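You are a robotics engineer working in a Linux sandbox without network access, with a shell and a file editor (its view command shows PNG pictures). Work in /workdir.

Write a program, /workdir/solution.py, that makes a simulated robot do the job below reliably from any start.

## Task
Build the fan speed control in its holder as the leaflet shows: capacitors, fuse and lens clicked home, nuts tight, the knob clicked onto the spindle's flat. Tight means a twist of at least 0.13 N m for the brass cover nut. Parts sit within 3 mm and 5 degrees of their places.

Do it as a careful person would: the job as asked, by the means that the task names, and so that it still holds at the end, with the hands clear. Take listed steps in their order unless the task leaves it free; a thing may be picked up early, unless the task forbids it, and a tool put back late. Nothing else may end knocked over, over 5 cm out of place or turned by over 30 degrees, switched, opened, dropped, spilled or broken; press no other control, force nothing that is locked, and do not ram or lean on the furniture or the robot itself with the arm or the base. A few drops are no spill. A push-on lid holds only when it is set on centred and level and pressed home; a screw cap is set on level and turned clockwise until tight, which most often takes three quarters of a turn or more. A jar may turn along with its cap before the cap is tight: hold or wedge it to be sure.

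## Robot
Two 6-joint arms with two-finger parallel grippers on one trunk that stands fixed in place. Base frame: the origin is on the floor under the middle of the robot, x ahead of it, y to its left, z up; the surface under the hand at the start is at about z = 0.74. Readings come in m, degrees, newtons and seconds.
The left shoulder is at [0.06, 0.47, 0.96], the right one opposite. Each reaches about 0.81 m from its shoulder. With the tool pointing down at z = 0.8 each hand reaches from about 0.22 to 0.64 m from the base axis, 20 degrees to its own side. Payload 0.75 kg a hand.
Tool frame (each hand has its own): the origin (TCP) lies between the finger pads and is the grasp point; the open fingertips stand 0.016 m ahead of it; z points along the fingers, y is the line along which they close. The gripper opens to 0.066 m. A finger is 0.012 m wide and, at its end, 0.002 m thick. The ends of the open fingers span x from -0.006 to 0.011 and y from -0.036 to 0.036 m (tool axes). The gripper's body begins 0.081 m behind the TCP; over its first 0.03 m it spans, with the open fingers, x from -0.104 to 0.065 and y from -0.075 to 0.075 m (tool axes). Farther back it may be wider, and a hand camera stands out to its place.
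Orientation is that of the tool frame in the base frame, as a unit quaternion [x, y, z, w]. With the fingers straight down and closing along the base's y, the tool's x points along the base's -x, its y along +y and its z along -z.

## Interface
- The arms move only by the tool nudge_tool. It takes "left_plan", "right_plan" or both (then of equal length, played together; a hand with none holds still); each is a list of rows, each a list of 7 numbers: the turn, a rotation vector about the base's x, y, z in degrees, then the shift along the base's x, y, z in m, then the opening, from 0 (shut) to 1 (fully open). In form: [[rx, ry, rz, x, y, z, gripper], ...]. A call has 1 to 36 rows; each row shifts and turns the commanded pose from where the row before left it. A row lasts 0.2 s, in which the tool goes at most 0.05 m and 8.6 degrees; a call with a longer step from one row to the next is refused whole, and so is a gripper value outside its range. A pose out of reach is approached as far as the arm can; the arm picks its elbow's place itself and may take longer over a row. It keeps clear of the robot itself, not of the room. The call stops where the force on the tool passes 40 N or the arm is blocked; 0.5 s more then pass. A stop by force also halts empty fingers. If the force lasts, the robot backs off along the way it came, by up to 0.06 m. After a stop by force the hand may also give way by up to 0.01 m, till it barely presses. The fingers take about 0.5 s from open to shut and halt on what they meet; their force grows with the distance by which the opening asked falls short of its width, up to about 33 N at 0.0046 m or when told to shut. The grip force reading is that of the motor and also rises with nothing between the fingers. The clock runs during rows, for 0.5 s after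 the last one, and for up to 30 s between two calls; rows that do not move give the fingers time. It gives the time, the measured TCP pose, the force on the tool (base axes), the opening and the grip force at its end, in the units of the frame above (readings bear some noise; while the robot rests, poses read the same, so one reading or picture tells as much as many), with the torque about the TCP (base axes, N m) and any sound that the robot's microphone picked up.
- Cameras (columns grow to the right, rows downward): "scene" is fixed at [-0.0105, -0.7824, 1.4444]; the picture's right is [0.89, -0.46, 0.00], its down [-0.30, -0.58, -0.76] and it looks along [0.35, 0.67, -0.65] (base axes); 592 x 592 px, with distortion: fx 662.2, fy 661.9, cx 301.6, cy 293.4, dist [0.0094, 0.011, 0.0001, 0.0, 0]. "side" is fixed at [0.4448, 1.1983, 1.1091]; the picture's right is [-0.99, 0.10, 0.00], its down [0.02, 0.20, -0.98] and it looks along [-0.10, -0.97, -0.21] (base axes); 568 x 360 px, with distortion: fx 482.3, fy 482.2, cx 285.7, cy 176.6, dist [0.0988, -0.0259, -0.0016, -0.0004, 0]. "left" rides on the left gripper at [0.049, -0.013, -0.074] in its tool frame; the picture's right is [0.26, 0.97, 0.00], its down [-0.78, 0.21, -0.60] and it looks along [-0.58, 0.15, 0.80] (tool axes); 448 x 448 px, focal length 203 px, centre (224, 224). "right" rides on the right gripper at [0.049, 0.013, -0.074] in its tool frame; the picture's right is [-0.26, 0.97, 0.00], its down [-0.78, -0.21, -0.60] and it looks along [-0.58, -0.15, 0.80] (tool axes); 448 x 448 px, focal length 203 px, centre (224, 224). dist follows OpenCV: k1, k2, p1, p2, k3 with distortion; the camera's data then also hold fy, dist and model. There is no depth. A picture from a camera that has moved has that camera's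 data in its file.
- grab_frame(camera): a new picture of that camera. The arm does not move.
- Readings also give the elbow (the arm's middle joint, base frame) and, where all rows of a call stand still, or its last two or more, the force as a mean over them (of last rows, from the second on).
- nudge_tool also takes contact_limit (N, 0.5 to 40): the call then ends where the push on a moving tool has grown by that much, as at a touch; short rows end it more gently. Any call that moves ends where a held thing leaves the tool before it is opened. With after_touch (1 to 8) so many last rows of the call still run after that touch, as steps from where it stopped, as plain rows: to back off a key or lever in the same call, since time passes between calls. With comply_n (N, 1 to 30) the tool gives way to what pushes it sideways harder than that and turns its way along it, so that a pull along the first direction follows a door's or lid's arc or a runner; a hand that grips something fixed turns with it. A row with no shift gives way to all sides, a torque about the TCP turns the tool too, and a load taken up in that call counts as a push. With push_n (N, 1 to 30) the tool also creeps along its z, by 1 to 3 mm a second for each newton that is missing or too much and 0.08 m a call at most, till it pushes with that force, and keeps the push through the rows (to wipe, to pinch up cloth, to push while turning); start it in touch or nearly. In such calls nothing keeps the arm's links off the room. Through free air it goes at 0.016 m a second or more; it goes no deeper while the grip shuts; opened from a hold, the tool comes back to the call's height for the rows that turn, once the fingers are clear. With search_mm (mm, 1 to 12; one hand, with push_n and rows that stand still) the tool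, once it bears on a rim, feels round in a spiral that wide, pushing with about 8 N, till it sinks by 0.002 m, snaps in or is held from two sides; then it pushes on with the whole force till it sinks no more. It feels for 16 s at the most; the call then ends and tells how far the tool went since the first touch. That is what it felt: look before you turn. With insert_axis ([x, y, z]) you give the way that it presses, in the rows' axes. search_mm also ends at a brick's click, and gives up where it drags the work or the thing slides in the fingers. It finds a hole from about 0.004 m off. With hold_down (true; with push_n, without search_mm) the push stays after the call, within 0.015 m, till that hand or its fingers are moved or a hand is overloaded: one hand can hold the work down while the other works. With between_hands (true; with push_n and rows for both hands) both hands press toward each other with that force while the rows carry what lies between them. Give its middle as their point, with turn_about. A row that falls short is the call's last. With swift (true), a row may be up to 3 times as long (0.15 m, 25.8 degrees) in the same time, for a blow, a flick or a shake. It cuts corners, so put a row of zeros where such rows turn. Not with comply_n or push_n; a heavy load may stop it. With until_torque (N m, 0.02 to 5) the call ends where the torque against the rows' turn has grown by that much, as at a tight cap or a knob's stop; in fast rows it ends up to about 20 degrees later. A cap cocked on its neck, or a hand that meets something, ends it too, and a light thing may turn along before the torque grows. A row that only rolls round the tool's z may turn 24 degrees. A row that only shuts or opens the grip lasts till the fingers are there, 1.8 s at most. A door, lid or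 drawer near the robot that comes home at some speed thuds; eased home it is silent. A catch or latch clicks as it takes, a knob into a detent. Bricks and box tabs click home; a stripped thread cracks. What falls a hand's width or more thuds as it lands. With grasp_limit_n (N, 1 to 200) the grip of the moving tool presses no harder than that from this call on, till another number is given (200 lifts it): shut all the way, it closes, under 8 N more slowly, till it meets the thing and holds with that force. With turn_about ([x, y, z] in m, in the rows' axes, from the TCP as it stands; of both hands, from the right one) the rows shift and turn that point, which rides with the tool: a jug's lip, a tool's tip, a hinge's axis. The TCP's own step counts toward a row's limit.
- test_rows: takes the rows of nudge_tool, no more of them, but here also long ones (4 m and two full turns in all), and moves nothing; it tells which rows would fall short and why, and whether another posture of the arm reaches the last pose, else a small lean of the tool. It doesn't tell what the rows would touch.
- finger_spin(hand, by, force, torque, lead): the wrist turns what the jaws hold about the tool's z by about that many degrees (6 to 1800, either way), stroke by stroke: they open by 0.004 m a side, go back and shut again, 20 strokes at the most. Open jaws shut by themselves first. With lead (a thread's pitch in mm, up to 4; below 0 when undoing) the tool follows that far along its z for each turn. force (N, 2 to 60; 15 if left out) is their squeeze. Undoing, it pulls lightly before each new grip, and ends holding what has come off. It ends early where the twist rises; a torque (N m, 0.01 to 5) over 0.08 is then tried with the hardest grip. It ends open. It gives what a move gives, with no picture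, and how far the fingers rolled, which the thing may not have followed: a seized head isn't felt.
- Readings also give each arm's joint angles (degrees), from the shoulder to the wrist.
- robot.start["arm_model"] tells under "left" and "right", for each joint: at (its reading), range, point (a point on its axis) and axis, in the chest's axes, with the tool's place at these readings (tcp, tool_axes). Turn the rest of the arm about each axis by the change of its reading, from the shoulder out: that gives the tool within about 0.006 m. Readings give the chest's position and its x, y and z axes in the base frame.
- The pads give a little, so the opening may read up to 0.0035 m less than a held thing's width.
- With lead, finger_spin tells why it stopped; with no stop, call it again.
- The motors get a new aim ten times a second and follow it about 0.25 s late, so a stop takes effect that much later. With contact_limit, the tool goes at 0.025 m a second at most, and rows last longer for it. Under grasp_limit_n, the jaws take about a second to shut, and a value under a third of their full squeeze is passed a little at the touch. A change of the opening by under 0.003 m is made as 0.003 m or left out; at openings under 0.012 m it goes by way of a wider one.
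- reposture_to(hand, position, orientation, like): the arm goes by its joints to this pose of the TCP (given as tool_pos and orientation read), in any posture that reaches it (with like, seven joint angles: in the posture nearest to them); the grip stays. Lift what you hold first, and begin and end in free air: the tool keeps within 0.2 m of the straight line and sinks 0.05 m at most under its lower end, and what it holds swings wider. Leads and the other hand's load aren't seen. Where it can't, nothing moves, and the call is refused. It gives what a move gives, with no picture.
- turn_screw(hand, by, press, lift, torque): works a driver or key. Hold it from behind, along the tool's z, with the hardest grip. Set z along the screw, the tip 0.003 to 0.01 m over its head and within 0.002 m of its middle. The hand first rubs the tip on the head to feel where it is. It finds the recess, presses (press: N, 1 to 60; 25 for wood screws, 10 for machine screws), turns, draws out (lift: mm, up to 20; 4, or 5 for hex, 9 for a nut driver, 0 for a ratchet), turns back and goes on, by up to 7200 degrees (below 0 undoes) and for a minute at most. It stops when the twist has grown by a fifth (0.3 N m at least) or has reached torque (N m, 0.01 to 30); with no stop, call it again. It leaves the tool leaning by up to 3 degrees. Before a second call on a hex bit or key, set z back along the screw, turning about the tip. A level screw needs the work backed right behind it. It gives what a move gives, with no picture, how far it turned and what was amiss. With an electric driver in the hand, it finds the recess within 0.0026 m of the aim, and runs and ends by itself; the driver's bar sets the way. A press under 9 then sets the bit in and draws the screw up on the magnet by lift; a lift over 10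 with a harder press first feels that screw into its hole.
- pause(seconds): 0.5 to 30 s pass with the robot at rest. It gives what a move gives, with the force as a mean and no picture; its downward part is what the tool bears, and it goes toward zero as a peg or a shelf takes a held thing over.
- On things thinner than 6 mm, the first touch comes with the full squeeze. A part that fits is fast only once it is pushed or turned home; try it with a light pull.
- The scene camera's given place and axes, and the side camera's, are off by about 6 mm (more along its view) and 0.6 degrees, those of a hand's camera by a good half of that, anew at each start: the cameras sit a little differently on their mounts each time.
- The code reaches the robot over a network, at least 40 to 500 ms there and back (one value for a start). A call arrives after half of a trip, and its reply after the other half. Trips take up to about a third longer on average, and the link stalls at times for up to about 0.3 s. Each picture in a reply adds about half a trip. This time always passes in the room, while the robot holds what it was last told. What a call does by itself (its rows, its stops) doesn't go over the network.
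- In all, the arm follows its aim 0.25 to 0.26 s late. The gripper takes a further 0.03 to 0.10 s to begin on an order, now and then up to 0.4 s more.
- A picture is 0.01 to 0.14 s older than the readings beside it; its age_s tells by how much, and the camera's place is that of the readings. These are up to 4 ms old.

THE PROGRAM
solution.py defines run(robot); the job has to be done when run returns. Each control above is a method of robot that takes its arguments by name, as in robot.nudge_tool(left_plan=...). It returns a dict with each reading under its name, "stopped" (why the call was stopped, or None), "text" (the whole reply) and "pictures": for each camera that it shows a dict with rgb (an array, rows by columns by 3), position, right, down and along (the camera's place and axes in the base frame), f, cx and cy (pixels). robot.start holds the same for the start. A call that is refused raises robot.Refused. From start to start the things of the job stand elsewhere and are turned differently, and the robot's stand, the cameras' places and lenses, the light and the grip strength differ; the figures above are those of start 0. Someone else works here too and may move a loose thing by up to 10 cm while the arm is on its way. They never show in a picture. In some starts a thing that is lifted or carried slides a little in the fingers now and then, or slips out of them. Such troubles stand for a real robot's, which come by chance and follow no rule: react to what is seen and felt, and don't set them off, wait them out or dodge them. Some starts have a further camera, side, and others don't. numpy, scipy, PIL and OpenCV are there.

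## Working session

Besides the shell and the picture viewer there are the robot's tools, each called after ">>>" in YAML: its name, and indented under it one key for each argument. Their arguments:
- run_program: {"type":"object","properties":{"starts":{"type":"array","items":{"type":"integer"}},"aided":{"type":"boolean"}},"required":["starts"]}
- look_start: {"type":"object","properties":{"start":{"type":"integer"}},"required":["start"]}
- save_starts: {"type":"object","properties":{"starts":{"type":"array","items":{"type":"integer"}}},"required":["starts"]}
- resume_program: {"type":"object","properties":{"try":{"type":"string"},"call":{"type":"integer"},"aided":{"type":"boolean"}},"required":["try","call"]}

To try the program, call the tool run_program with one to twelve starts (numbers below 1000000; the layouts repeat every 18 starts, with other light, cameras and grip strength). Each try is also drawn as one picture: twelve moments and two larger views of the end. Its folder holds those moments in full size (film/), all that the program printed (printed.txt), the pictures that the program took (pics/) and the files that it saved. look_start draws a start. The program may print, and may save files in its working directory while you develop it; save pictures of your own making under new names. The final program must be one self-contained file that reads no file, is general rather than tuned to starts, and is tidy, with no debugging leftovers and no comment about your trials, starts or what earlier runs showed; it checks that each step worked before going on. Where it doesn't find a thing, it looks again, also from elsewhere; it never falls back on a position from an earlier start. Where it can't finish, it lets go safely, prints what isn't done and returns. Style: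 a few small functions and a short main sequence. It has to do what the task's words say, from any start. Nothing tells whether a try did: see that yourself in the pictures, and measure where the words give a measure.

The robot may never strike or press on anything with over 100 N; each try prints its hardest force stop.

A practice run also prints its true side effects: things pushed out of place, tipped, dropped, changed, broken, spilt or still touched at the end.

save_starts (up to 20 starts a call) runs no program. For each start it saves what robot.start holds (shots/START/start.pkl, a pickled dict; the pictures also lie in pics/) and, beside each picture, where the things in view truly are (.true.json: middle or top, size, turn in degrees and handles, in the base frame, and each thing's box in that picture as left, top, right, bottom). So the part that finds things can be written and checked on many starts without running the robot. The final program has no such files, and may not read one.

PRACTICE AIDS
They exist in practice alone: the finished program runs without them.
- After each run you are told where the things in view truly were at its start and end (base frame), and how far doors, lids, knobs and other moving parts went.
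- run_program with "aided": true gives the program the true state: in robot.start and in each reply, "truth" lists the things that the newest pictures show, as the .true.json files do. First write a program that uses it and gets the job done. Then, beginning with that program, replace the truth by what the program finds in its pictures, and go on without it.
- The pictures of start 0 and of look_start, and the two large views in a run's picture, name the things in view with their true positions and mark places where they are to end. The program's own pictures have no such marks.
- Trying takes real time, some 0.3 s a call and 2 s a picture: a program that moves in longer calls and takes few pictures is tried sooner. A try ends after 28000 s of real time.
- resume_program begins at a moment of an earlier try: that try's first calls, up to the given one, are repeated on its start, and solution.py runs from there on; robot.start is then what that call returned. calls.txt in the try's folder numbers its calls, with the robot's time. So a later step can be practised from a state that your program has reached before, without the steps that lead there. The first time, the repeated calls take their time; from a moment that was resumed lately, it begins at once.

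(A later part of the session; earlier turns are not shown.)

```bash
cd /workdir; for s in 36 39 40 44 45 46 49 51; do echo "== $s"; awk '/done lens/{f=1} f' runs/028_start$s/printed.txt | grep -E "carry|gripped|load|peck|lowered|pointing|press|SOUND" | sed -E 's/\(\[[0-9. ,-]+\], /(/g; s/  +/ /g' | cut -c1-130; done
```

```text
== 36
 2961 carry knob right 31.4 h101 t41 top h100 t8 top True
 2976 gripped 30.4 31.4
 2978 load knob 1 [0.42 0.55 0.61] [ 0.45 -0.65 0.22 -1.01 0. 0.28]
 2984 load knob 0 [0.51 0.54 0.58] [-0. -0. -0. -0. 0. 0.]
 2992 load knob 0 [0.56 0.59 0.62] [-0. -0. 0. -0. 0. 0.]
 2997 peck [0. 0.] [ 0.94 1.46 14.04 0.41 -0.63 0.6 ] [1.4 1.3 9.5]
 3002 peck [-0. 0.] [-1.9 -2.05 8.06 -0.32 -0.32 0.8 ] [-1.8 -2.8 1.9]
 3005 lowered 7.5 5.64 [-2.6 -2.5 2.2]
 3005 pointing 12 14.62 0 (-94.0, 2) (-81.0, 2) [-2.6 -2.5 2.2]
 3007 pointing 12 0.92 13.16 (-80.0, 2) (-70.0, 2) [-6.2 -4.5 0.3]
 3007 pointing -12 -23.29 13.16 (-80.0, 2) (-70.0, 2) [-6.2 -4.5 0.3]
 3012 pointing -12 -1.35 -7.8 (-101.0, 2) (-84.0, 2) [ 8.8 6.4 -2.4]
 3013 pointing -12 -0.38 -9.02 (-103.0, 2) (-85.0, 2) [ 6.2 6.7 -2.7]
 3013 pointing 0 11.65 -9.02 (-103.0, 2) (-85.0, 2) [ 6.2 6.7 -2.7]
 3016 pointing 0 0.67 1.47 (-92.0, 2) (-84.0, 1) [-3.4 -2.5 1.1]
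 3019 lowered 10.0 4.16 [2.2 3.6 4.3]
 3021 lowered 12.5 4.09 [0.7 0.2 7. ]
 3023 lowered 15.0 3.64 [ 2.6 2.3 10.4]
 3025 press 8 3.52 [-3.4 -2.1 14.3]
 3027 SOUND ['heard: snap']
 3027 press 15 2.52 [-1.1 -0.8 19.2]
 3029 pointing 0 2.01 0 (-94.0, 1) (-85.0, 1) [-1.5 0.7 6.2]
 3031 pointing 0 -0.41 1.8 (-91.0, 1) (-82.0, 1) [-3.7 -3.3 2.9]
== 39
 2663 carry knob right 31.4 h-141 t22 top h130 t22 top True
 2683 gripped 30.2 31.4
 2686 load knob 1 [0.36 0.49 0.65] [-0.58 -0.05 -0.3 0.1 0. -0.35]
 2692 load knob 0 [0.45 0.54 0.69] [-0. 0. 0. 0. 0. -0.]
 2703 load knob 0 [0.47 0.51 0.7 ] [-0. 0. 0. 0. 0. -0.]
 2709 peck [0. 0.] [-0.38 1.91 11.85 0.4 -0.23 0.26] [ 0.2 -1.7 8.2]
 2711 lowered 7.5 11.67 [ 3. 0.1 11.8]
 2716 peck [-0. 0.] [-1.52 -0.81 7.38 -0.12 -0.28 -0.1 ] [1.6 0.6 2. ]
 2718 lowered 7.5 5.39 [-1.8 -2.5 2.5]
 2718 pointing 12 11.68 0 (-91.0, 0) (-91.0, 2) [-1.8 -2.5 2.5]
 2721 pointing 12 1.47 10.51 (-81.0, 0) (-91.0, 1) [-6.3 -5.1 1.6]
 2722 pointing 12 -0.14 11.84 (-79.0, 0) (-91.0, 1) [-7.1 -6.2 1.4]
 2722 pointing -12 -24.13 11.84 (-79.0, 0) (-91.0, 0) [-7.1 -6.2 1.4]
 2726 pointing -12 -1.92 -9.88 (-101.0, 0) (-91.0, 1) [ 7.9 5.2 -3.2]
 2728 pointing -12 -0.13 -11.61 (-103.0, 0) (-91.0, 1) [ 7.9 4.8 -3.3]
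 2728 pointing 0 11.82 -11.61 (-103.0, 0) (-91.0, 1) [ 7.9 4.8 -3.3]
 2731 pointing 0 0.9 -0.97 (-92.0, 0) (-92.0, 2) [-7.3 -4.8 2. ]
 2733 lowered 10.0 3.84 [2.4 2.2 4.8]
 2735 lowered 12.5 3.45 [-2.2 -2.2 5.5]
 2737 lowered 15.0 3.16 [-3.9 -4.1 8.1]
 2739 press 8 2.91 [ 1. 0.4 14.7]
 2741 SOUND ['heard: snap']
 2741 press 15 1.94 [-1.3 -1.1 18.9]
 2743 pointing 0 1.36 0 (-93.0, 0) (-92.0, 0) [-4.5 -2.2 4.9]
 2745 pointing 0 0.52 1.22 (-92.0, 0) (-91.0, 0) [-7.4 -4.9 1.3]
== 40
 2638 carry knob right 31.4 h162 t30 top h10 t30 top True
 2662 gripped 30.5 31.4
 2664 load knob 1 [0.45 0.45 0.61] [ 0.01 -0.12 0.01 -0.33 -0. 0.22]
 2678 load knob 1 [0.42 0.57 0.59] [-0.44 0.06 -0.23 -0.12 -0. -0.01]
 2685 load knob 0 [0.58 0.58 0.62] [-0. 0. -0. -0. -0. 0.]
 2690 peck [0. 0.] [ 2.87 0.87 14.08 0.33 -0.43 0.18] [-0.1 1.6 7.4]
 2696 peck [-0. 0.] [ 1.76 -0.7 13.56 0.43 -0.34 -0.04] [1.6 2.9 7.9]
 2701 peck [ 0. -0.] [-1.85 -1.6 7.37 0.09 0.76 0.05] [2.4 2.9 2.3]
 2703 lowered 7.5 5.39 [1. 1.2 2.9]
 2703 pointing 12 12.88 0 (-91.0, 2) (-103.0, 3) [1. 1.2 2.9]
 2705 pointing 12 1.43 11.6 (-80.0, 2) (-92.0, 3) [ 7.1 10.7 -4.9]
 2707 pointing 12 0.14 12.88 (-79.0, 2) (-89.0, 2) [ 5.7 9.2 -4.9]
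 2707 pointing -12 -23.91 12.88 (-79.0, 2) (-89.0, 2) [ 5.7 9.2 -4.9]
 2711 pointing -12 -2.76 -8.64 (-100.0, 1) (-90.0, 3) [-5.8 -9.4 0.9]
 2712 pointing -12 -0.13 -11.13 (-103.0, 2) (-90.0, 3) [-5.3 -9.1 0.9]
 2712 pointing 0 11.86 -11.13 (-103.0, 2) (-90.0, 2) [-5.3 -9.1 0.9]
 2715 pointing 0 1.27 -0.45 (-92.0, 2) (-92.0, 2) [ 6.4 10.3 -3.6]
 2718 lowered 10.0 3.89 [-3.8 -6.4 3.5]
 2720 lowered 12.5 3.79 [-1.5 -1.7 5.8]
 2722 lowered 15.0 3.94 [-4.8 -5.2 8.3]
 2724 press 8 3.45 [-3.3 -4.5 13.5]
 2726 SOUND ['heard: snap']
 2726 press 15 2.48 [-0.3 0.9 19.6]
 2728 pointing 0 1.11 0 (-92.0, 2) (-93.0, 1) [-2. -3.6 5.9]
== 44
 2465 carry knob right 31.4 h-72 t16 top h100 t15 top True
 2491 gripped 30.4 31.4
 2494 load knob 1 [0.47 0.55 0.62] [ 0.11 -0.44 0.05 -0.24 -0. -0.07]
 2507 load knob 0 [0.64 0.66 0.71] [ 0. -0. 0. -0. -0. -0.]
 2518 load knob 0 [0.63 0.62 0.69] [-0. -0. 0. -0. 0. -0.]
 2523 peck [0. 0.] [-1.47 -0.54 7.14 -0.07 0.01 -0.03] [1. 1.2 2.6]
 2525 lowered 7.5 4.85 [0.1 0. 2.1]
 2525 pointing 12 11.16 0 (-91.0, 1) (-88.0, 1) [0.1 0. 2.1]
 2527 pointing 12 0.68 10.05 (-81.0, 1) (-85.0, 1) [-7.4 -5.1 0.7]
 2527 pointing -12 -23.45 10.05 (-81.0, 1) (-85.0, 1) [-7.4 -5.1 0.7]
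 2531 pointing -12 -2.28 -11.06 (-102.0, 1) (-87.0, 1) [ 9.4 6.4 -3.4]
 2533 pointing -12 0.07 -13.11 (-104.0, 1) (-91.0, 1) [ 4.9 4.1 -3.4]
 2533 pointing 0 11.9 -13.11 (-104.0, 1) (-90.0, 1) [ 4.9 4.1 -3.4]
 2536 pointing 0 1.07 -2.4 (-93.0, 1) (-90.0, 1) [-6.6 -4.7 0.7]
 2538 lowered 10.0 3.83 [-0.9 0.4 4.9]
 2540 lowered 12.5 3.73 [-2. -1. 7.2]
 2542 lowered 15.0 3.73 [0.6 0.9 8.8]
 2544 press 8 3.43 [ 0.4 0.6 14. ]
 2546 SOUND ['heard: snap']
 2546 press 15 2.03 [ 2.2 2.3 20.5]
 2548 pointing 0 0.97 0 (-94.0, 1) (-91.0, 1) [-4.7 -3.3 5.8]
== 45
 3289 carry knob right 31.4 h61 t44 low h15 t45 low False
 3317 gripped 30.7 31.4
 3319 load knob 0 [0.39 0.38 0.38] [-0. -0. -0. 0. 0. -0.]
 3375 carry knob left 31.4 h5 t37 top h-70 t38 top True
 3396 gripped 30.4 31.4
 3399 load knob 1 [0.38 0.64 0.71] [ 0.49 -0.05 0.25 -0.21 -0. 0.41]
 3420 load knob 0 [0.63 0.66 0.76] [-0. 0. 0. -0. 0. 0.]
 3429 load knob 0 [0.64 0.67 0.76] [-0. 0. 0. -0. 0. 0.]
 3436 peck [0. 0.] [-0.72 1.1 6.73 0.37 -0.14 0.06] [ 3.6 -3. 2.6]
 3438 lowered 7.5 4.93 [ 0.3 -0.2 2.4]
 3438 pointing 12 13.06 0 (-91.0, 0) (-90.0, 2) [ 0.3 -0.2 2.4]
 3442 pointing 12 0.87 11.75 (-79.0, 0) (-88.0, 2) [10.1 -7. -3.8]
 3442 pointing -12 -23.2 11.75 (-79.0, 0) (-88.0, 2) [10.1 -7. -3.8]
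 3447 pointing -12 -2.1 -9.12 (-100.0, 0) (-90.0, 2) [-10. 5.6 1.4]
 3450 pointing -12 -0.08 -11.02 (-102.0, 0) (-90.0, 2) [-10. 5.9 2.6]
 3450 pointing 0 11.89 -11.02 (-102.0, 0) (-90.0, 2) [-10. 5.9 2.6]
 3454 pointing 0 1.27 -0.32 (-92.0, 0) (-89.0, 2) [10.7 -5.4 -4. ]
 3457 lowered 10.0 3.33 [-5. 3.1 4.4]
 3460 lowered 12.5 3.18 [-1.1 2.1 5.3]
 3462 lowered 15.0 3.09 [-4.6 4.2 7.9]
 3465 press 8 2.83 [-3.5 3.1 13.5]
 3467 SOUND ['heard: snap']
 3467 press 15 1.61 [-1.8 1.9 17.2]
 3470 pointing 0 0.85 0 (-91.0, 1) (-90.0, 1) [-5.1 3.7 3.4]
== 46
 2350 carry knob right 31.4 h-24 t7 top h-20 t45 top True
 2380 gripped 30.2 31.4
 2382 load knob 1 [0.48 0.56 0.58] [ 0.31 -0.01 0.15 -0.26 0. -0.13]
 2387 load knob 0 [0.59 0.6 0.65] [-0. -0. 0. -0. 0. -0.]
 2398 load knob 0 [0.57 0.6 0.63] [-0. 0. -0. -0. 0. -0.]
 2404 peck [0. 0.] [ 0.09 0.33 8.08 -0.02 -0.04 -0.15] [-1.4 -0.1 2.6]
 2406 lowered 7.5 5.22 [-0.3 0.3 2.5]
 2406 pointing 12 14.37 0 (-92.0, 1) (-91.0, 1) [-0.3 0.3 2.5]
 2409 pointing 12 1.37 12.93 (-79.0, 1) (-88.0, 2) [ 4.7 7.3 -3.9]
 2411 pointing 12 -0.53 14.17 (-77.0, 1) (-87.0, 2) [ 5. 6.3 -3.9]
 2411 pointing -12 -24.48 14.17 (-77.0, 1) (-87.0, 2) [ 5. 6.3 -3.9]
 2415 pointing -12 -1.41 -7.86 (-100.0, 1) (-87.0, 2) [-4.9 -8.1 1.8]
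 2417 pointing -12 -0.01 -9.14 (-101.0, 1) (-88.0, 1) [-4.2 -6.2 2.5]
 2417 pointing 0 12.09 -9.14 (-101.0, 1) (-88.0, 1) [-4.2 -6.2 2.5]
 2420 pointing 0 0.32 1.74 (-90.0, 1) (-89.0, 2) [ 4.8 8.2 -3.5]
 2423 lowered 10.0 4.42 [-4.9 -6.2 3.6]
 2425 lowered 12.5 4.12 [-2.6 -2.4 4.6]
 2427 lowered 15.0 4.25 [-3.8 -3.9 6.9]
 2430 press 8 3.49 [-3.9 -3.4 12.1]
 2432 SOUND ['heard: snap']
 2432 press 15 2.8 [ 2.1 3.4 17.4]
 2434 pointing 0 1.7 0 (-91.0, 1) (-90.0, 1) [-3. -3. 4.9]
 2436 pointing 0 0.12 1.53 (-89.0, 1) (-88.0, 1) [ 4.8 8.1 -5.3]
== 49
 3553 carry knob right 31.4 h77 t23 top h135 t22 top False
 3586 gripped 30.8 31.4
 3589 load knob 1 [0.51 0.55 0.71] [-0.01 -0.23 -0. -0.01 0. -0.33]
 3620 carry knob right 31.4 h-36 t38 top h11 t38 top True
 3636 gripped 30.4 31.4
 3638 load knob 1 [0.42 0.65 0.67] [ 0.33 -0.31 0.15 -0.08 -0. -0.01]
 3644 load knob 0 [0.57 0.58 0.6 ] [-0. 0. 0. 0. 0. 0.]
 3654 load knob 0 [0.56 0.59 0.61] [-0. -0. 0. -0. -0. 0.]
 3660 peck [0. 0.] [-1.17 -0.91 7.47 -0.46 0.17 0.2 ] [-3.8 -4.9 2.5]
 3662 lowered 7.5 4.68 [-1.6 -2.6 2.3]
 3662 pointing 12 11.31 0 (-89.0, 0) (-88.0, 1) [-1.6 -2.6 2.3]
 3665 pointing 12 1.57 10.18 (-79.0, 0) (-90.0, 1) [ 7.9 8. -3.2]
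 3667 pointing 12 0.23 11.59 (-78.0, 0) (-90.0, 1) [ 8.7 10.8 -3.4]
 3667 pointing -12 -23.97 11.59 (-78.0, 0) (-90.0, 1) [ 8.7 10.8 -3.4]
 3671 pointing -12 -2.97 -9.98 (-99.0, 0) (-100.0, 1) [-3.8 -5.8 -0.6]
 3672 pointing -12 -0.18 -12.65 (-102.0, 0) (-107.0, 1) [-6.7 -9.4 2.7]
 3672 pointing 0 12.05 -12.65 (-102.0, 0) (-107.0, 1) [-6.7 -9.4 2.7]
 3675 pointing 0 1.03 -1.8 (-91.0, 0) (-102.0, 1) [ 9.6 10.7 -4. ]
 3678 lowered 10.0 3.38 [-2.4 -1.5 3.5]
 3680 lowered 12.5 3.14 [-1.1 -0.9 4. ]
 3682 lowered 15.0 3.17 [0.2 1.3 6.8]
 3684 press 8 2.82 [-2.1 -0.5 12.8]
 3686 SOUND ['heard: snap']
 3686 press 15 1.97 [-3. -1.4 18.6]
 3688 pointing 0 1.31 0 (-91.0, 2) (-102.0, 2) [1.9 1.9 3.7]
 3690 pointing 0 0.13 1.18 (-90.0, 2) (-101.0, 2) [ 8.2 10.1 -4.2]
== 51
 2547 carry knob right 31.4 h171 t20 top h21 t23 top True
 2573 gripped 30.4 31.4
 2575 load knob 1 [0.41 0.61 0.65] [-0.56 -0.6 -0.3 -0.25 -0. -0.05]
 2588 load knob 0 [0.6 0.59 0.61] [-0. -0. 0. -0. -0. -0.]
 2598 load knob 0 [0.62 0.62 0.64] [-0. -0. 0. -0. 0. -0.]
 2604 peck [0. 0.] [-1.79 -1.56 6.11 -0.58 -0.28 0. ] [-0.7 -3.2 2.7]
 2606 lowered 7.5 4.47 [-3.9 -5.1 3.9]
 2606 pointing 12 11.63 0 (-91.0, 3) (-90.0, 1) [-3.9 -5.1 3.9]
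 2608 pointing 12 1.22 10.46 (-80.0, 3) (-89.0, 1) [ 6.5 7.2 -2.2]
 2608 pointing -12 -22.87 10.46 (-80.0, 3) (-89.0, 1) [ 6.5 7.2 -2.2]
 2612 pointing -12 -1.23 -10.12 (-101.0, 3) (-94.0, 1) [-4.7 -8. 2. ]
 2612 pointing 0 10.82 -10.12 (-101.0, 3) (-94.0, 1) [-4.7 -8. 2. ]
 2615 pointing 0 -0.12 -0.38 (-91.0, 3) (-96.0, 1) [ 5.1 6.7 -3.9]
 2618 lowered 10.0 4.46 [-2. 0.8 5.4]
 2619 lowered 12.5 4.04 [-6.2 -5.2 7. ]
 2621 lowered 15.0 3.94 [-5. -2.7 8.3]
 2623 press 8 3.62 [-3.9 -3.4 14.3]
 2625 SOUND ['heard: snap']
 2625 press 15 2.83 [-4.1 -3.3 19.2]
 2627 pointing 0 -0.45 0 (-90.0, 2) (-95.0, 2) [-2.2 1.7 5.9]
```

```bash
cd /workdir; wc -l src/*.py; cat src/work.py
```

```text
   249 src/arm.py
   251 src/find.py
    64 src/geo.py
    57 src/kin.py
    88 src/main.py
    56 src/models.py
   145 src/parts.py
   170 src/plan.py
   115 src/room.py
   152 src/setup.py
   115 src/solid.py
   177 src/vision.py
   367 src/work.py
  2006 total


# ---------------------------------------------------------------- picking up and putting down

def see_load(room, arm, part, fresh=False):
    """Check how the part sits in the fingers; what is known of that is only given up for a much better match."""
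    view, = room.prepare([arm.look()], part.name)
    tool = arm.tool
    held, pinch = tool @ arm.load[1], apply(tool, FINGERTIP)
    across = unit(np.cross(tool[:3, 1], pinch - view.camera[:3, 3]))
    frame = pose(np.c_[across, tool[:3, 1], np.cross(across, tool[:3, 1])])

    def fit(lean, freedom, reaches):
        T = shift(pinch) @ turn(tool[:3, 1], lean) @ shift(-pinch) @ held
        lever = np.block([[np.eye(3), -cross_matrix(pinch - T[:3, 3])], [np.zeros((3, 3)), np.eye(3)]])
        return refine([view], part.shape, T, lever.T @ spread(*freedom, frame) @ lever, reaches)

    kept = fit(0, (.01, .01), (1.5,))
    shifted = fit(0, ((2, .3, .01), (.5, .01, .5)), (12, 8, 5, 3, 2, 1.5))
    turned = max((fit(lean, ((1, .3, .02), (.5, 8, .5)), (9, 6, 4, 2, 1.5)) for lean in (0, 14, -14, 30, -30)),
                 key=lambda fit: fit.share)
    best = shifted if shifted.share > kept.share + (0 if fresh else .1) else kept
    best = turned if turned.share > max(kept.share, shifted.share) + .2 else best
    report('load', part.name, [f is best for f in (kept, shifted, turned)].index(True), np.array([f.share for f in (kept, shifted, turned)]), mmdeg(step_between(arm.load[1], inverse(tool) @ best.pose)), views=[view], part=part, T=best.pose, held=held)
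    if best.share < .2:
        raise Setback(f'the {part.name} does not show in the fingers as it should')
    arm.load = (part.shape, inverse(tool) @ best.pose)
    if turn_apart(np.eye(4)[None], held, best.pose) > 7:
        raise Setback(f'the {part.name} has turned in the fingers')
    return view


def approach(room, part, carry):
    """Bring the open hand before the part; gives the tool pose to grip it at, as now seen."""
    arm, before = carry.arm, room.pose_of(part.name)
    room.take_turn(arm)
    arm.opening = max(carry.opening, .045)
    room.travel(arm, arm.joints(carry.pick @ shift(-BACK_OFF * Z)))
    views = room.prepare([arm.look()], part.name)
    fit = refine(views, part.shape, before, spread((1.5, 1.5, .3), (.1, .1, 2)), (7, 5, 3, 2, 1.5))
    report('approach', part.name, fit.share, mmdeg(step_between(before, fit.pose)), views=views, part=part, T=fit.pose)
    if fit.share < .3:
        raise Setback(f'the {part.name} is not where it was')
    return fit.pose @ inverse(before) @ carry.pick


def pick(room, part, carry, tool):
    arm, arm.opening = carry.arm, carry.opening
    Stroke(arm, tool, FINGERTIP).reach(tool, (1.1, 1.1, 1.6))
    arm.grip(0)
    report('gripped', arm.width * 1e3, carry.width * 1e3)
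    if not -3 * MM - carry.width / 20 < arm.width - carry.width < 2 * MM:
        arm.grip(carry.opening)
        raise Setback(f'the fingers missed the {part.name}')
    off = step_between(shift(FINGERTIP), inverse(arm.tool) @ tool @ shift(FINGERTIP)) * [1, 0, 1, 0, 1, 0]
    arm.load, arm.heard = (part.shape, nudged(shift(FINGERTIP), off) @ inverse(carry.grasp @ shift(FINGERTIP))), ''
    del room.things[part.name]
    arm.glide(shift(lift_for(part) * Z) @ arm.tool, .2)
    see_load(room, arm, part, fresh=True)


def let_go(room, arm, part):
    room.things[part.name] = (part.shape, arm.tool @ arm.load[1])
    arm.load = None
    arm.grip(arm.width + 6.5 * MM)
    arm.glide(arm.tool @ shift(-BACK_OFF * Z), .25)


def put(room, arm, part, target):
    """Set the part down on the table."""
    room.travel(arm, arm.joints(shift(25 * MM * Z) @ target @ inverse(arm.load[1])))
    tool = shift(3 * MM * Z) @ target @ inverse(arm.load[1])
    stroke = Stroke(arm, tool, apply(arm.load[1], part.shape.middle))
    stroke.reach(tool, 2, 2)
    stroke.go(3.5 * MM)
    report('put', mmdeg(step_between(target, arm.tool @ arm.load[1])))
    let_go(room, arm, part)


def free_hand(room, arm):
    """After a setback: rise from whatever is near, and set down what the hand still holds."""
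    part = next((part for part in PARTS if arm.load and part.shape is arm.load[0]), None)
    if part and arm.width < 2.5 * MM:
        room.things[part.name] = (part.shape, part.resting(part.rests[0], np.r_[apply(arm.tool, FINGERTIP)[:2], TABLE_Z]))
        part = arm.load = None
    if part and part.name in room.fitted:
        part = arm.load = None
    if not part and arm.opening == 0:
        arm.grip(arm.width + 10 * MM)
    if room.clearance(arm, arm.q, arm.width, arm.load)[0] < 8 * MM:
        try:
            arm.glide(shift(lift_for(part or PARTS[0]) * Z) @ arm.tool, .2)
        except Setback:
            if part:
                let_go(room, arm, part)
            raise
    if part:
        put(room, arm, part, free_stop(room, arm, part))


def loose_beside(room, part, within):
    """The other loose parts that come this near the part, nearest first."""
    points = apply(room.pose_of(part.name), part.shape.skin_points)
    gaps = {other: other.shape.distance(apply(inverse(room.pose_of(other.name)), points)).min() for other in PARTS
            if other is not part and other.name in room.things.keys() - room.fitted}
    return sorted((other for other in gaps if gaps[other] < within), key=gaps.get)


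def lying_on(room, part):
    return [other for other in loose_beside(room, part, 5 * MM) if np.isfinite(
        cast([room.things[part.name]], apply(room.pose_of(other.name), other.shape.middle), -Z[None])[0][0])]


def make_room(room, part):
    """Move what lies on the part to a free spot; else the part itself, else what lies beside it."""
    for other in lying_on(room, part) or [part, *loose_beside(room, part, 25 * MM)]:
        if other is not part:
            locate(room, other)
        carry = any_carry(room, other)
        if carry:
            report('aside', other.name, carry.arm.side, carry.width * 1e3, describe(carry.pick))
            with room.trying(other, carry.grasp):
                pick(room, other, carry, approach(room, other, carry))
            return put(room, carry.arm, other, free_stop(room, carry.arm, other))
    raise Setback(f'no hand gets at the {part.name}')


# ---------------------------------------------------------------- fitting

HOVER = 2.5 * MM


def see_assembly(room, view):
    """The base's pose as this picture has it, judged by the cover once that is on."""
    name, shape = ('cover', room.things['cover'][0]) if 'cover' in room.fitted else ('base', BASE)
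    others = [thing for key, thing in room.things.items() if key != name]
    loads = [(arm.load[0], arm.tool @ arm.load[1]) for arm in room.arms if arm.load]
    view.expect(others + loads + [(HOLDER, room.pose_of('base'))])
    fit = refine([view], shape, room.pose_of(name), spread((1.2, 1.2, .2), (.05, .05, .4)), (6, 4, 3, 2, 1.5))
    report('assembly', fit.share, mmdeg(step_between(room.pose_of(name), fit.pose)), views=[view], shape=name, T=fit.pose)
    return fit.pose if fit.share > .3 else room.pose_of(name)


def hover(room, arm, part, place):
    """Bring the part just over its place. Gives the stroke that does so, and the place as now seen."""
    above = lambda home: shift((part.entry + HOVER) * Z) @ home @ inverse(arm.load[1])
    room.travel(arm, arm.joints(shift(2 * Stroke.LENGTH * Z) @ above(room.pose_of('base') @ place)))
    home = see_assembly(room, see_load(room, arm, part)) @ place
    stroke = Stroke(arm, above(home), arm.load[1][:3, 3])
    stroke.reach(above(home), (.7, .7, 1.2), 3)
    missed = stroke.miss(above(home))
    home = see_assembly(room, see_load(room, arm, part)) @ place
    stroke.correct(stroke.miss(above(home)) - missed)
    return stroke, home


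def feelers(part, radii):
    """Steps aside from the place, and turns, at which to feel for it: first none, then a spiral of these radii."""
    radii = np.r_[0, 0, 0, radii]
    count = np.arange(len(radii))
    return np.c_[radii[:, None] * MM * turn(Z, 137.5 * count)[:, :3, 0], np.zeros((len(radii), 2)),
                 np.radians(part.wiggle) * (count % 3 - 1) * radii]


def pointing(room, arm, part):
    """Degrees by which the held part is turned from its place, judged in one picture of both."""
    view, = room.prepare([arm.look()], part.name)
    held = refine([view], part.shape, arm.tool @ arm.load[1], spread((.6, .6, .3), (.3, .3, 8)), (4, 3, 2, 1.5))
    return np.degrees(step_between(see_assembly(room, view) @ part.place, held.pose)[5])


def point_to(room, arm, part, angles):
    """Turn the held part to each of these angles from its place; gives how far the hand has turned in all."""
    start, foot, turned = arm.tool, (arm.tool @ arm.load[1])[:3, 3], 0
    for angle in angles:
        for _ in range(4):
            off = np.clip(angle - pointing(room, arm, part), -25, 25)
            report('pointing', angle, off, turned, truth_of(part, shift(foot)), truth_of(PARTS[5], shift(foot)), arm.force)
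            if abs(off) < 1.3:
                break
            arm.follow(arm.joints(turn_at(foot, turned + np.linspace(0, .9 * off, 6)[1:]) @ start), .4, free=False)
            turned += .9 * off
    return turned


def push_in(room, part, stroke, height, rim, aimed):
    """Follow the part down while it gives way, then press it. True if it is home.
    A part with play is first turned through all of it, which brings what it sits on to the middle."""
    arm, bottom, centred = stroke.arm, part.entry + HOVER, not part.play
    while stroke.depth < bottom and height() < rim + HOVER - stroke.depth + 1.5 * MM and not arm.clicked:
        stroke.press(min(stroke.depth + max(2.5 * MM, part.entry / 6), bottom), 2.5)
        report('lowered', stroke.depth * 1e3, height() * 1e3, arm.force)
        if not centred and height() < rim - 5 * MM:
            stroke.correct(np.r_[0 * Z, np.radians(point_to(room, arm, part, (part.play, -part.play, 0))) * Z])
            centred = True
    for force in (8, 15, 19, 23, 27) if part.clicks else (5,):
        entered = height() < rim - 2 * MM
        if arm.clicked or not (entered or aimed and force <= 15):
            break
        stroke.press(stroke.depth, force)
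        report('press', force, height() * 1e3, arm.force)
    low = height() < part.slack + rim - part.entry
    if low or entered or aimed:
        stroke.press(stroke.depth, 0)
    return arm.clicked if part.clicks else low


def feel_home(room, part, stroke, home, steps):
    """Try the steps with light strokes, and push the part home where it enters. True if it is in."""
    arm = stroke.arm
    height = lambda: (arm.tool @ arm.load[1])[2, 3] - home[2, 3]
    landings, sunk = [part.entry], 0
    for step, following in zip(steps, np.roll(steps, -1, 0)):
        stroke.go(HOVER + 2.5 * MM, 2.5)
        miss = stroke.miss(nudged(home, step) @ inverse(arm.load[1])) * [1, 1, 0, 0, 0, 1]
        report('peck', step[:2] * 1e3, mmdeg(step_between(home, arm.tool @ arm.load[1])), arm.force)
        landings.append(height())
        rim = max(part.entry, np.percentile(landings, 70, method='lower'))
        aimed = np.linalg.norm(miss[:2] - step[:2]) < np.linalg.norm(step[:2]) + 1.3 * MM
        if push_in(room, part, stroke, height, rim, aimed):
            return True
        sunk += height() < rim - part.entry / 2
        if sunk == 3:
            return not part.clicks
        stroke.correct(.5 * miss + following - step)
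    return False


def seat(room, arm, part, place):
    """Feel for the part's place; failing that, rise, look afresh and feel more widely."""
    for radii in np.linspace(.6, 1.7, 9), np.linspace(.6, 2.8, 12):
        if feel_home(room, part, *hover(room, arm, part, place), feelers(part, radii)):
            return
        arm.glide(shift(lift_for(part) * Z) @ arm.tool, .2)
    raise Setback(f'the {part.name} does not go home')


def in_place(room, part):
    aside, above, turned = off_place(room, part, room.pose_of(part.name))
    report('off', part.name, aside * 1e3, above * 1e3, turned)
    if part.name in room.screwed:
        return aside < 10 * MM
    return aside < 2.5 * MM and above < max(part.slack, 3.5 * MM) and turned < (7 if part.name == 'spindle' else 4.5)


def see_placed(room, arm, part):
    """Measure the part against the assembly, from two sides."""
    home, views = room.pose_of('base') @ part.place, [arm.look()]
    arm.opening = FULL_WIDTH
    views += filter(None, [look_at(room, arm, apply(home, part.shape.middle), .125 + part.shape.radii.max() * .8, views, -.3)])
    for view in views:
        view.camera = room.pose_of('base') @ inverse(see_assembly(room, view)) @ view.camera
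    room.prepare(views, part.name)
    guesses = [shift(share * part.entry * Z) @ home for share in (0, .4, 1)]
    guesses += list(home @ turn(Z, [-40, -20, 20, 40])) if part.name == 'spindle' else []
    fits = [refine(views, part.shape, guess, spread(2, (3, 3, 6)), (7, 5, 3, 2, 1.5)) for guess in guesses]
    best = max(fits, key=lambda fit: (fit.share - .3) * fit.length)
    report('placed', part.name, np.array([f.share for f in fits]), mmdeg(step_between(home, best.pose)), truth_of(part, home), views=views, part=part, T=best.pose)
    if best.share < .33:
        raise Setback(f'the {part.name} does not show in its place')
    room.things[part.name] = (part.shape, best.pose)


# ---------------------------------------------------------------- turning the nuts

NUT_OPENING, NUT_HEAD = 28 * MM, 18 * MM * Z
THREAD = 2250  # degrees that the hand turns to run a nut down, with what is lost in each stroke
TIGHT = .16  # N m, with a margin for the error of the reading
FULL_GRIP = 13.8 * MM, 15.7 * MM  # the opening when the nut's head lies on the soft pads


def sweep_for(room, part, depth, steps):
    """The arm, and up to so many tool poses 5 degrees apart, that turn the nut clockwise with the fingertips this
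    far past its head's middle. A nearly straight elbow is hard to steer, so that way counts for less."""
    headings, best = np.arange(360, -360, -5), (0,)
    centre = apply(room.pose_of(part.name), NUT_HEAD)
    for arm, tilt, flip, (elbow, worth) in product(room.arms, range(0, 56, 5), (0, 180), ((48, 1.1), (35, 1), (28, .55))):
        tools = hand_pose(centre, headings, tilt, flip) @ shift(depth * Z - FINGERTIP)
        q = arm.joints(tools)
        good = (strain(q) < 1.6) & (q[:, 2] > elbow) & np.r_[True, np.abs(np.diff(q, axis=0)).max(1) < 12]
        if good.any():
            raised = arm.joints(shift(depth / 4 * Z) @ tools[good])
            good[good] = room.clearance(arm, raised, NUT_OPENING, ignore=[part.name], far=5 * MM) > 3 * MM
        for run in np.split(np.arange(len(q)), np.flatnonzero(~good)):
            run = run[1:][max(0, len(run) - steps - 1) // 2:][:steps]
            if len(run) > 4:
                best = max(best, ((len(run) - 2) * worth * (1 - tilt / 200), arm, tools[run]), key=lambda option: option[0])
    if len(best) == 1:
        raise Setback(f'no hand can turn the {part.name}')
    return best[1:]


def come_to_nut(room, part, depth, steps):
    """Bring a hand before the nut; gives the arm and the poses of its sweep, reckoned from the nut's foot."""
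    foot = room.pose_of(part.name)[:3, 3]
    room.things[part.name] = (part.shape, shift(foot))
    arm, tools = sweep_for(room, part, depth, steps)
    report('sweep', arm.side, len(tools) * 5, describe(tools[0]), describe(tools[-1]), arm.joints(tools)[:, 2].min())
    room.take_turn(arm)
    arm.opening = NUT_OPENING
    room.travel(arm, arm.joints(tools[0] @ shift(-BACK_OFF * Z)))
    return arm, shift(-foot) @ tools


def see_nut(room, arm, part):
    """Where the nut's foot is now."""
    views = room.prepare([arm.look()], part.name)
    fit = refine(views, part.shape, room.pose_of(part.name), spread(1, .1), (4, 3, 2, 1.5))
    report('nut', fit.share, off_place(room, part, fit.pose)[1] * 1e3, truth_of(part, fit.pose), views=views, part=part, T=fit.pose)
    if fit.share < .3:
        raise Setback(f'the {part.name} does not show on its stud')
    room.things[part.name] = (part.shape, shift(fit.pose[:3, 3]))
    return fit.pose[:3, 3]


def run_down(room, part):
    """Spin the nut down with the fingertips, which slip on it once it bears."""
    is_down = lambda: room.screwed.get(part.name, 0) > THREAD and off_place(room, part, room.pose_of(part.name))[1] < 2.5 * MM
    if is_down():
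        return
    arm, tools = come_to_nut(room, part, 4 * MM, 30)
    angles, lag = -5. * np.arange(1, len(tools)), np.zeros(3)
    for count in range(int(1.4 * THREAD / -angles[-1])):
        foot = see_nut(room, arm, part)
        if is_down():
            return arm.glide(arm.tool @ shift(-BACK_OFF * Z), .25)
        tool = shift(foot) @ tools[0]
        miss = apply(tool, FINGERTIP) - apply(arm.tool, FINGERTIP)
        lag += .5 * miss.clip(-4 * MM, 4 * MM) if count else 0
        if np.linalg.norm(miss) > 4 * MM:
            Stroke(arm, tool, FINGERTIP).reach(tool, (1.5, 1.5, 2))
        arm.grip(0)
        arm.follow(arm.joints(shift(-3 * MM * Z) @ turn_at(foot, angles) @ arm.tool), .9, free=False)
        room.screwed[part.name] = room.screwed.get(part.name, 0) - angles[-1]
        report('turned', arm.width * 1e3, room.screwed[part.name], apply(inverse(arm.tool), foot + NUT_HEAD) * 1e3)
        arm.grip(NUT_OPENING)
        arm.follow(arm.joints(shift(foot + lag) @ tools[::-1]))
    raise Setback(f'the {part.name} does not run down')


def tighten(room, part):
    """Turn the nut on with the full grip, till the twist is TIGHT more than that of the same strokes with open fingers."""
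    arm, tools = come_to_nut(room, part, 16.5 * MM, 10)
    pulls = np.linspace(0, 5 - 5 * len(tools), 9)[1:].reshape(4, 2)
    idle, twists = [], [0]
    for count in range(18):
        foot = see_nut(room, arm, part)
        Stroke(arm, shift(foot) @ tools[0], FINGERTIP).reach(shift(foot) @ tools[0], (1.3, 1.3, 1), 6)
        arm.grip(0 if count > 1 else NUT_OPENING)
        start = arm.tool
        each = [arm.pull(foot, turn_at(foot, angles) @ start) for angles in pulls]
        twist = np.mean(each)
        report('twist', arm.width * 1e3, np.array(each), twist - np.mean(idle or 0), apply(inverse(start), foot + NUT_HEAD) * 1e3, apply(inverse(arm.tool), foot + NUT_HEAD) * 1e3, arm.force)
        if count <= 1:
            idle.append(twist)
        elif arm.width > FULL_GRIP[1]:
            tools = tools @ shift(MM * Z)
        elif arm.width > FULL_GRIP[0]:
            twists.append(twist - np.mean(idle))
        arm.grip(NUT_OPENING)
        arm.glide(shift(9 * MM * Z) @ arm.tool)
        if np.mean(twists[-2:]) > TIGHT:
            print(f'The {part.name} takes a twist of {np.mean(twists[-2:]):.2f} N m.')
            see_nut(room, arm, part)
            return arm.glide(arm.tool @ shift(-BACK_OFF * Z), .25)
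        arm.follow(arm.joints(shift(foot + 9 * MM * Z) @ tools[::-1]))
    raise Setback(f'the {part.name} does not come tight')
```

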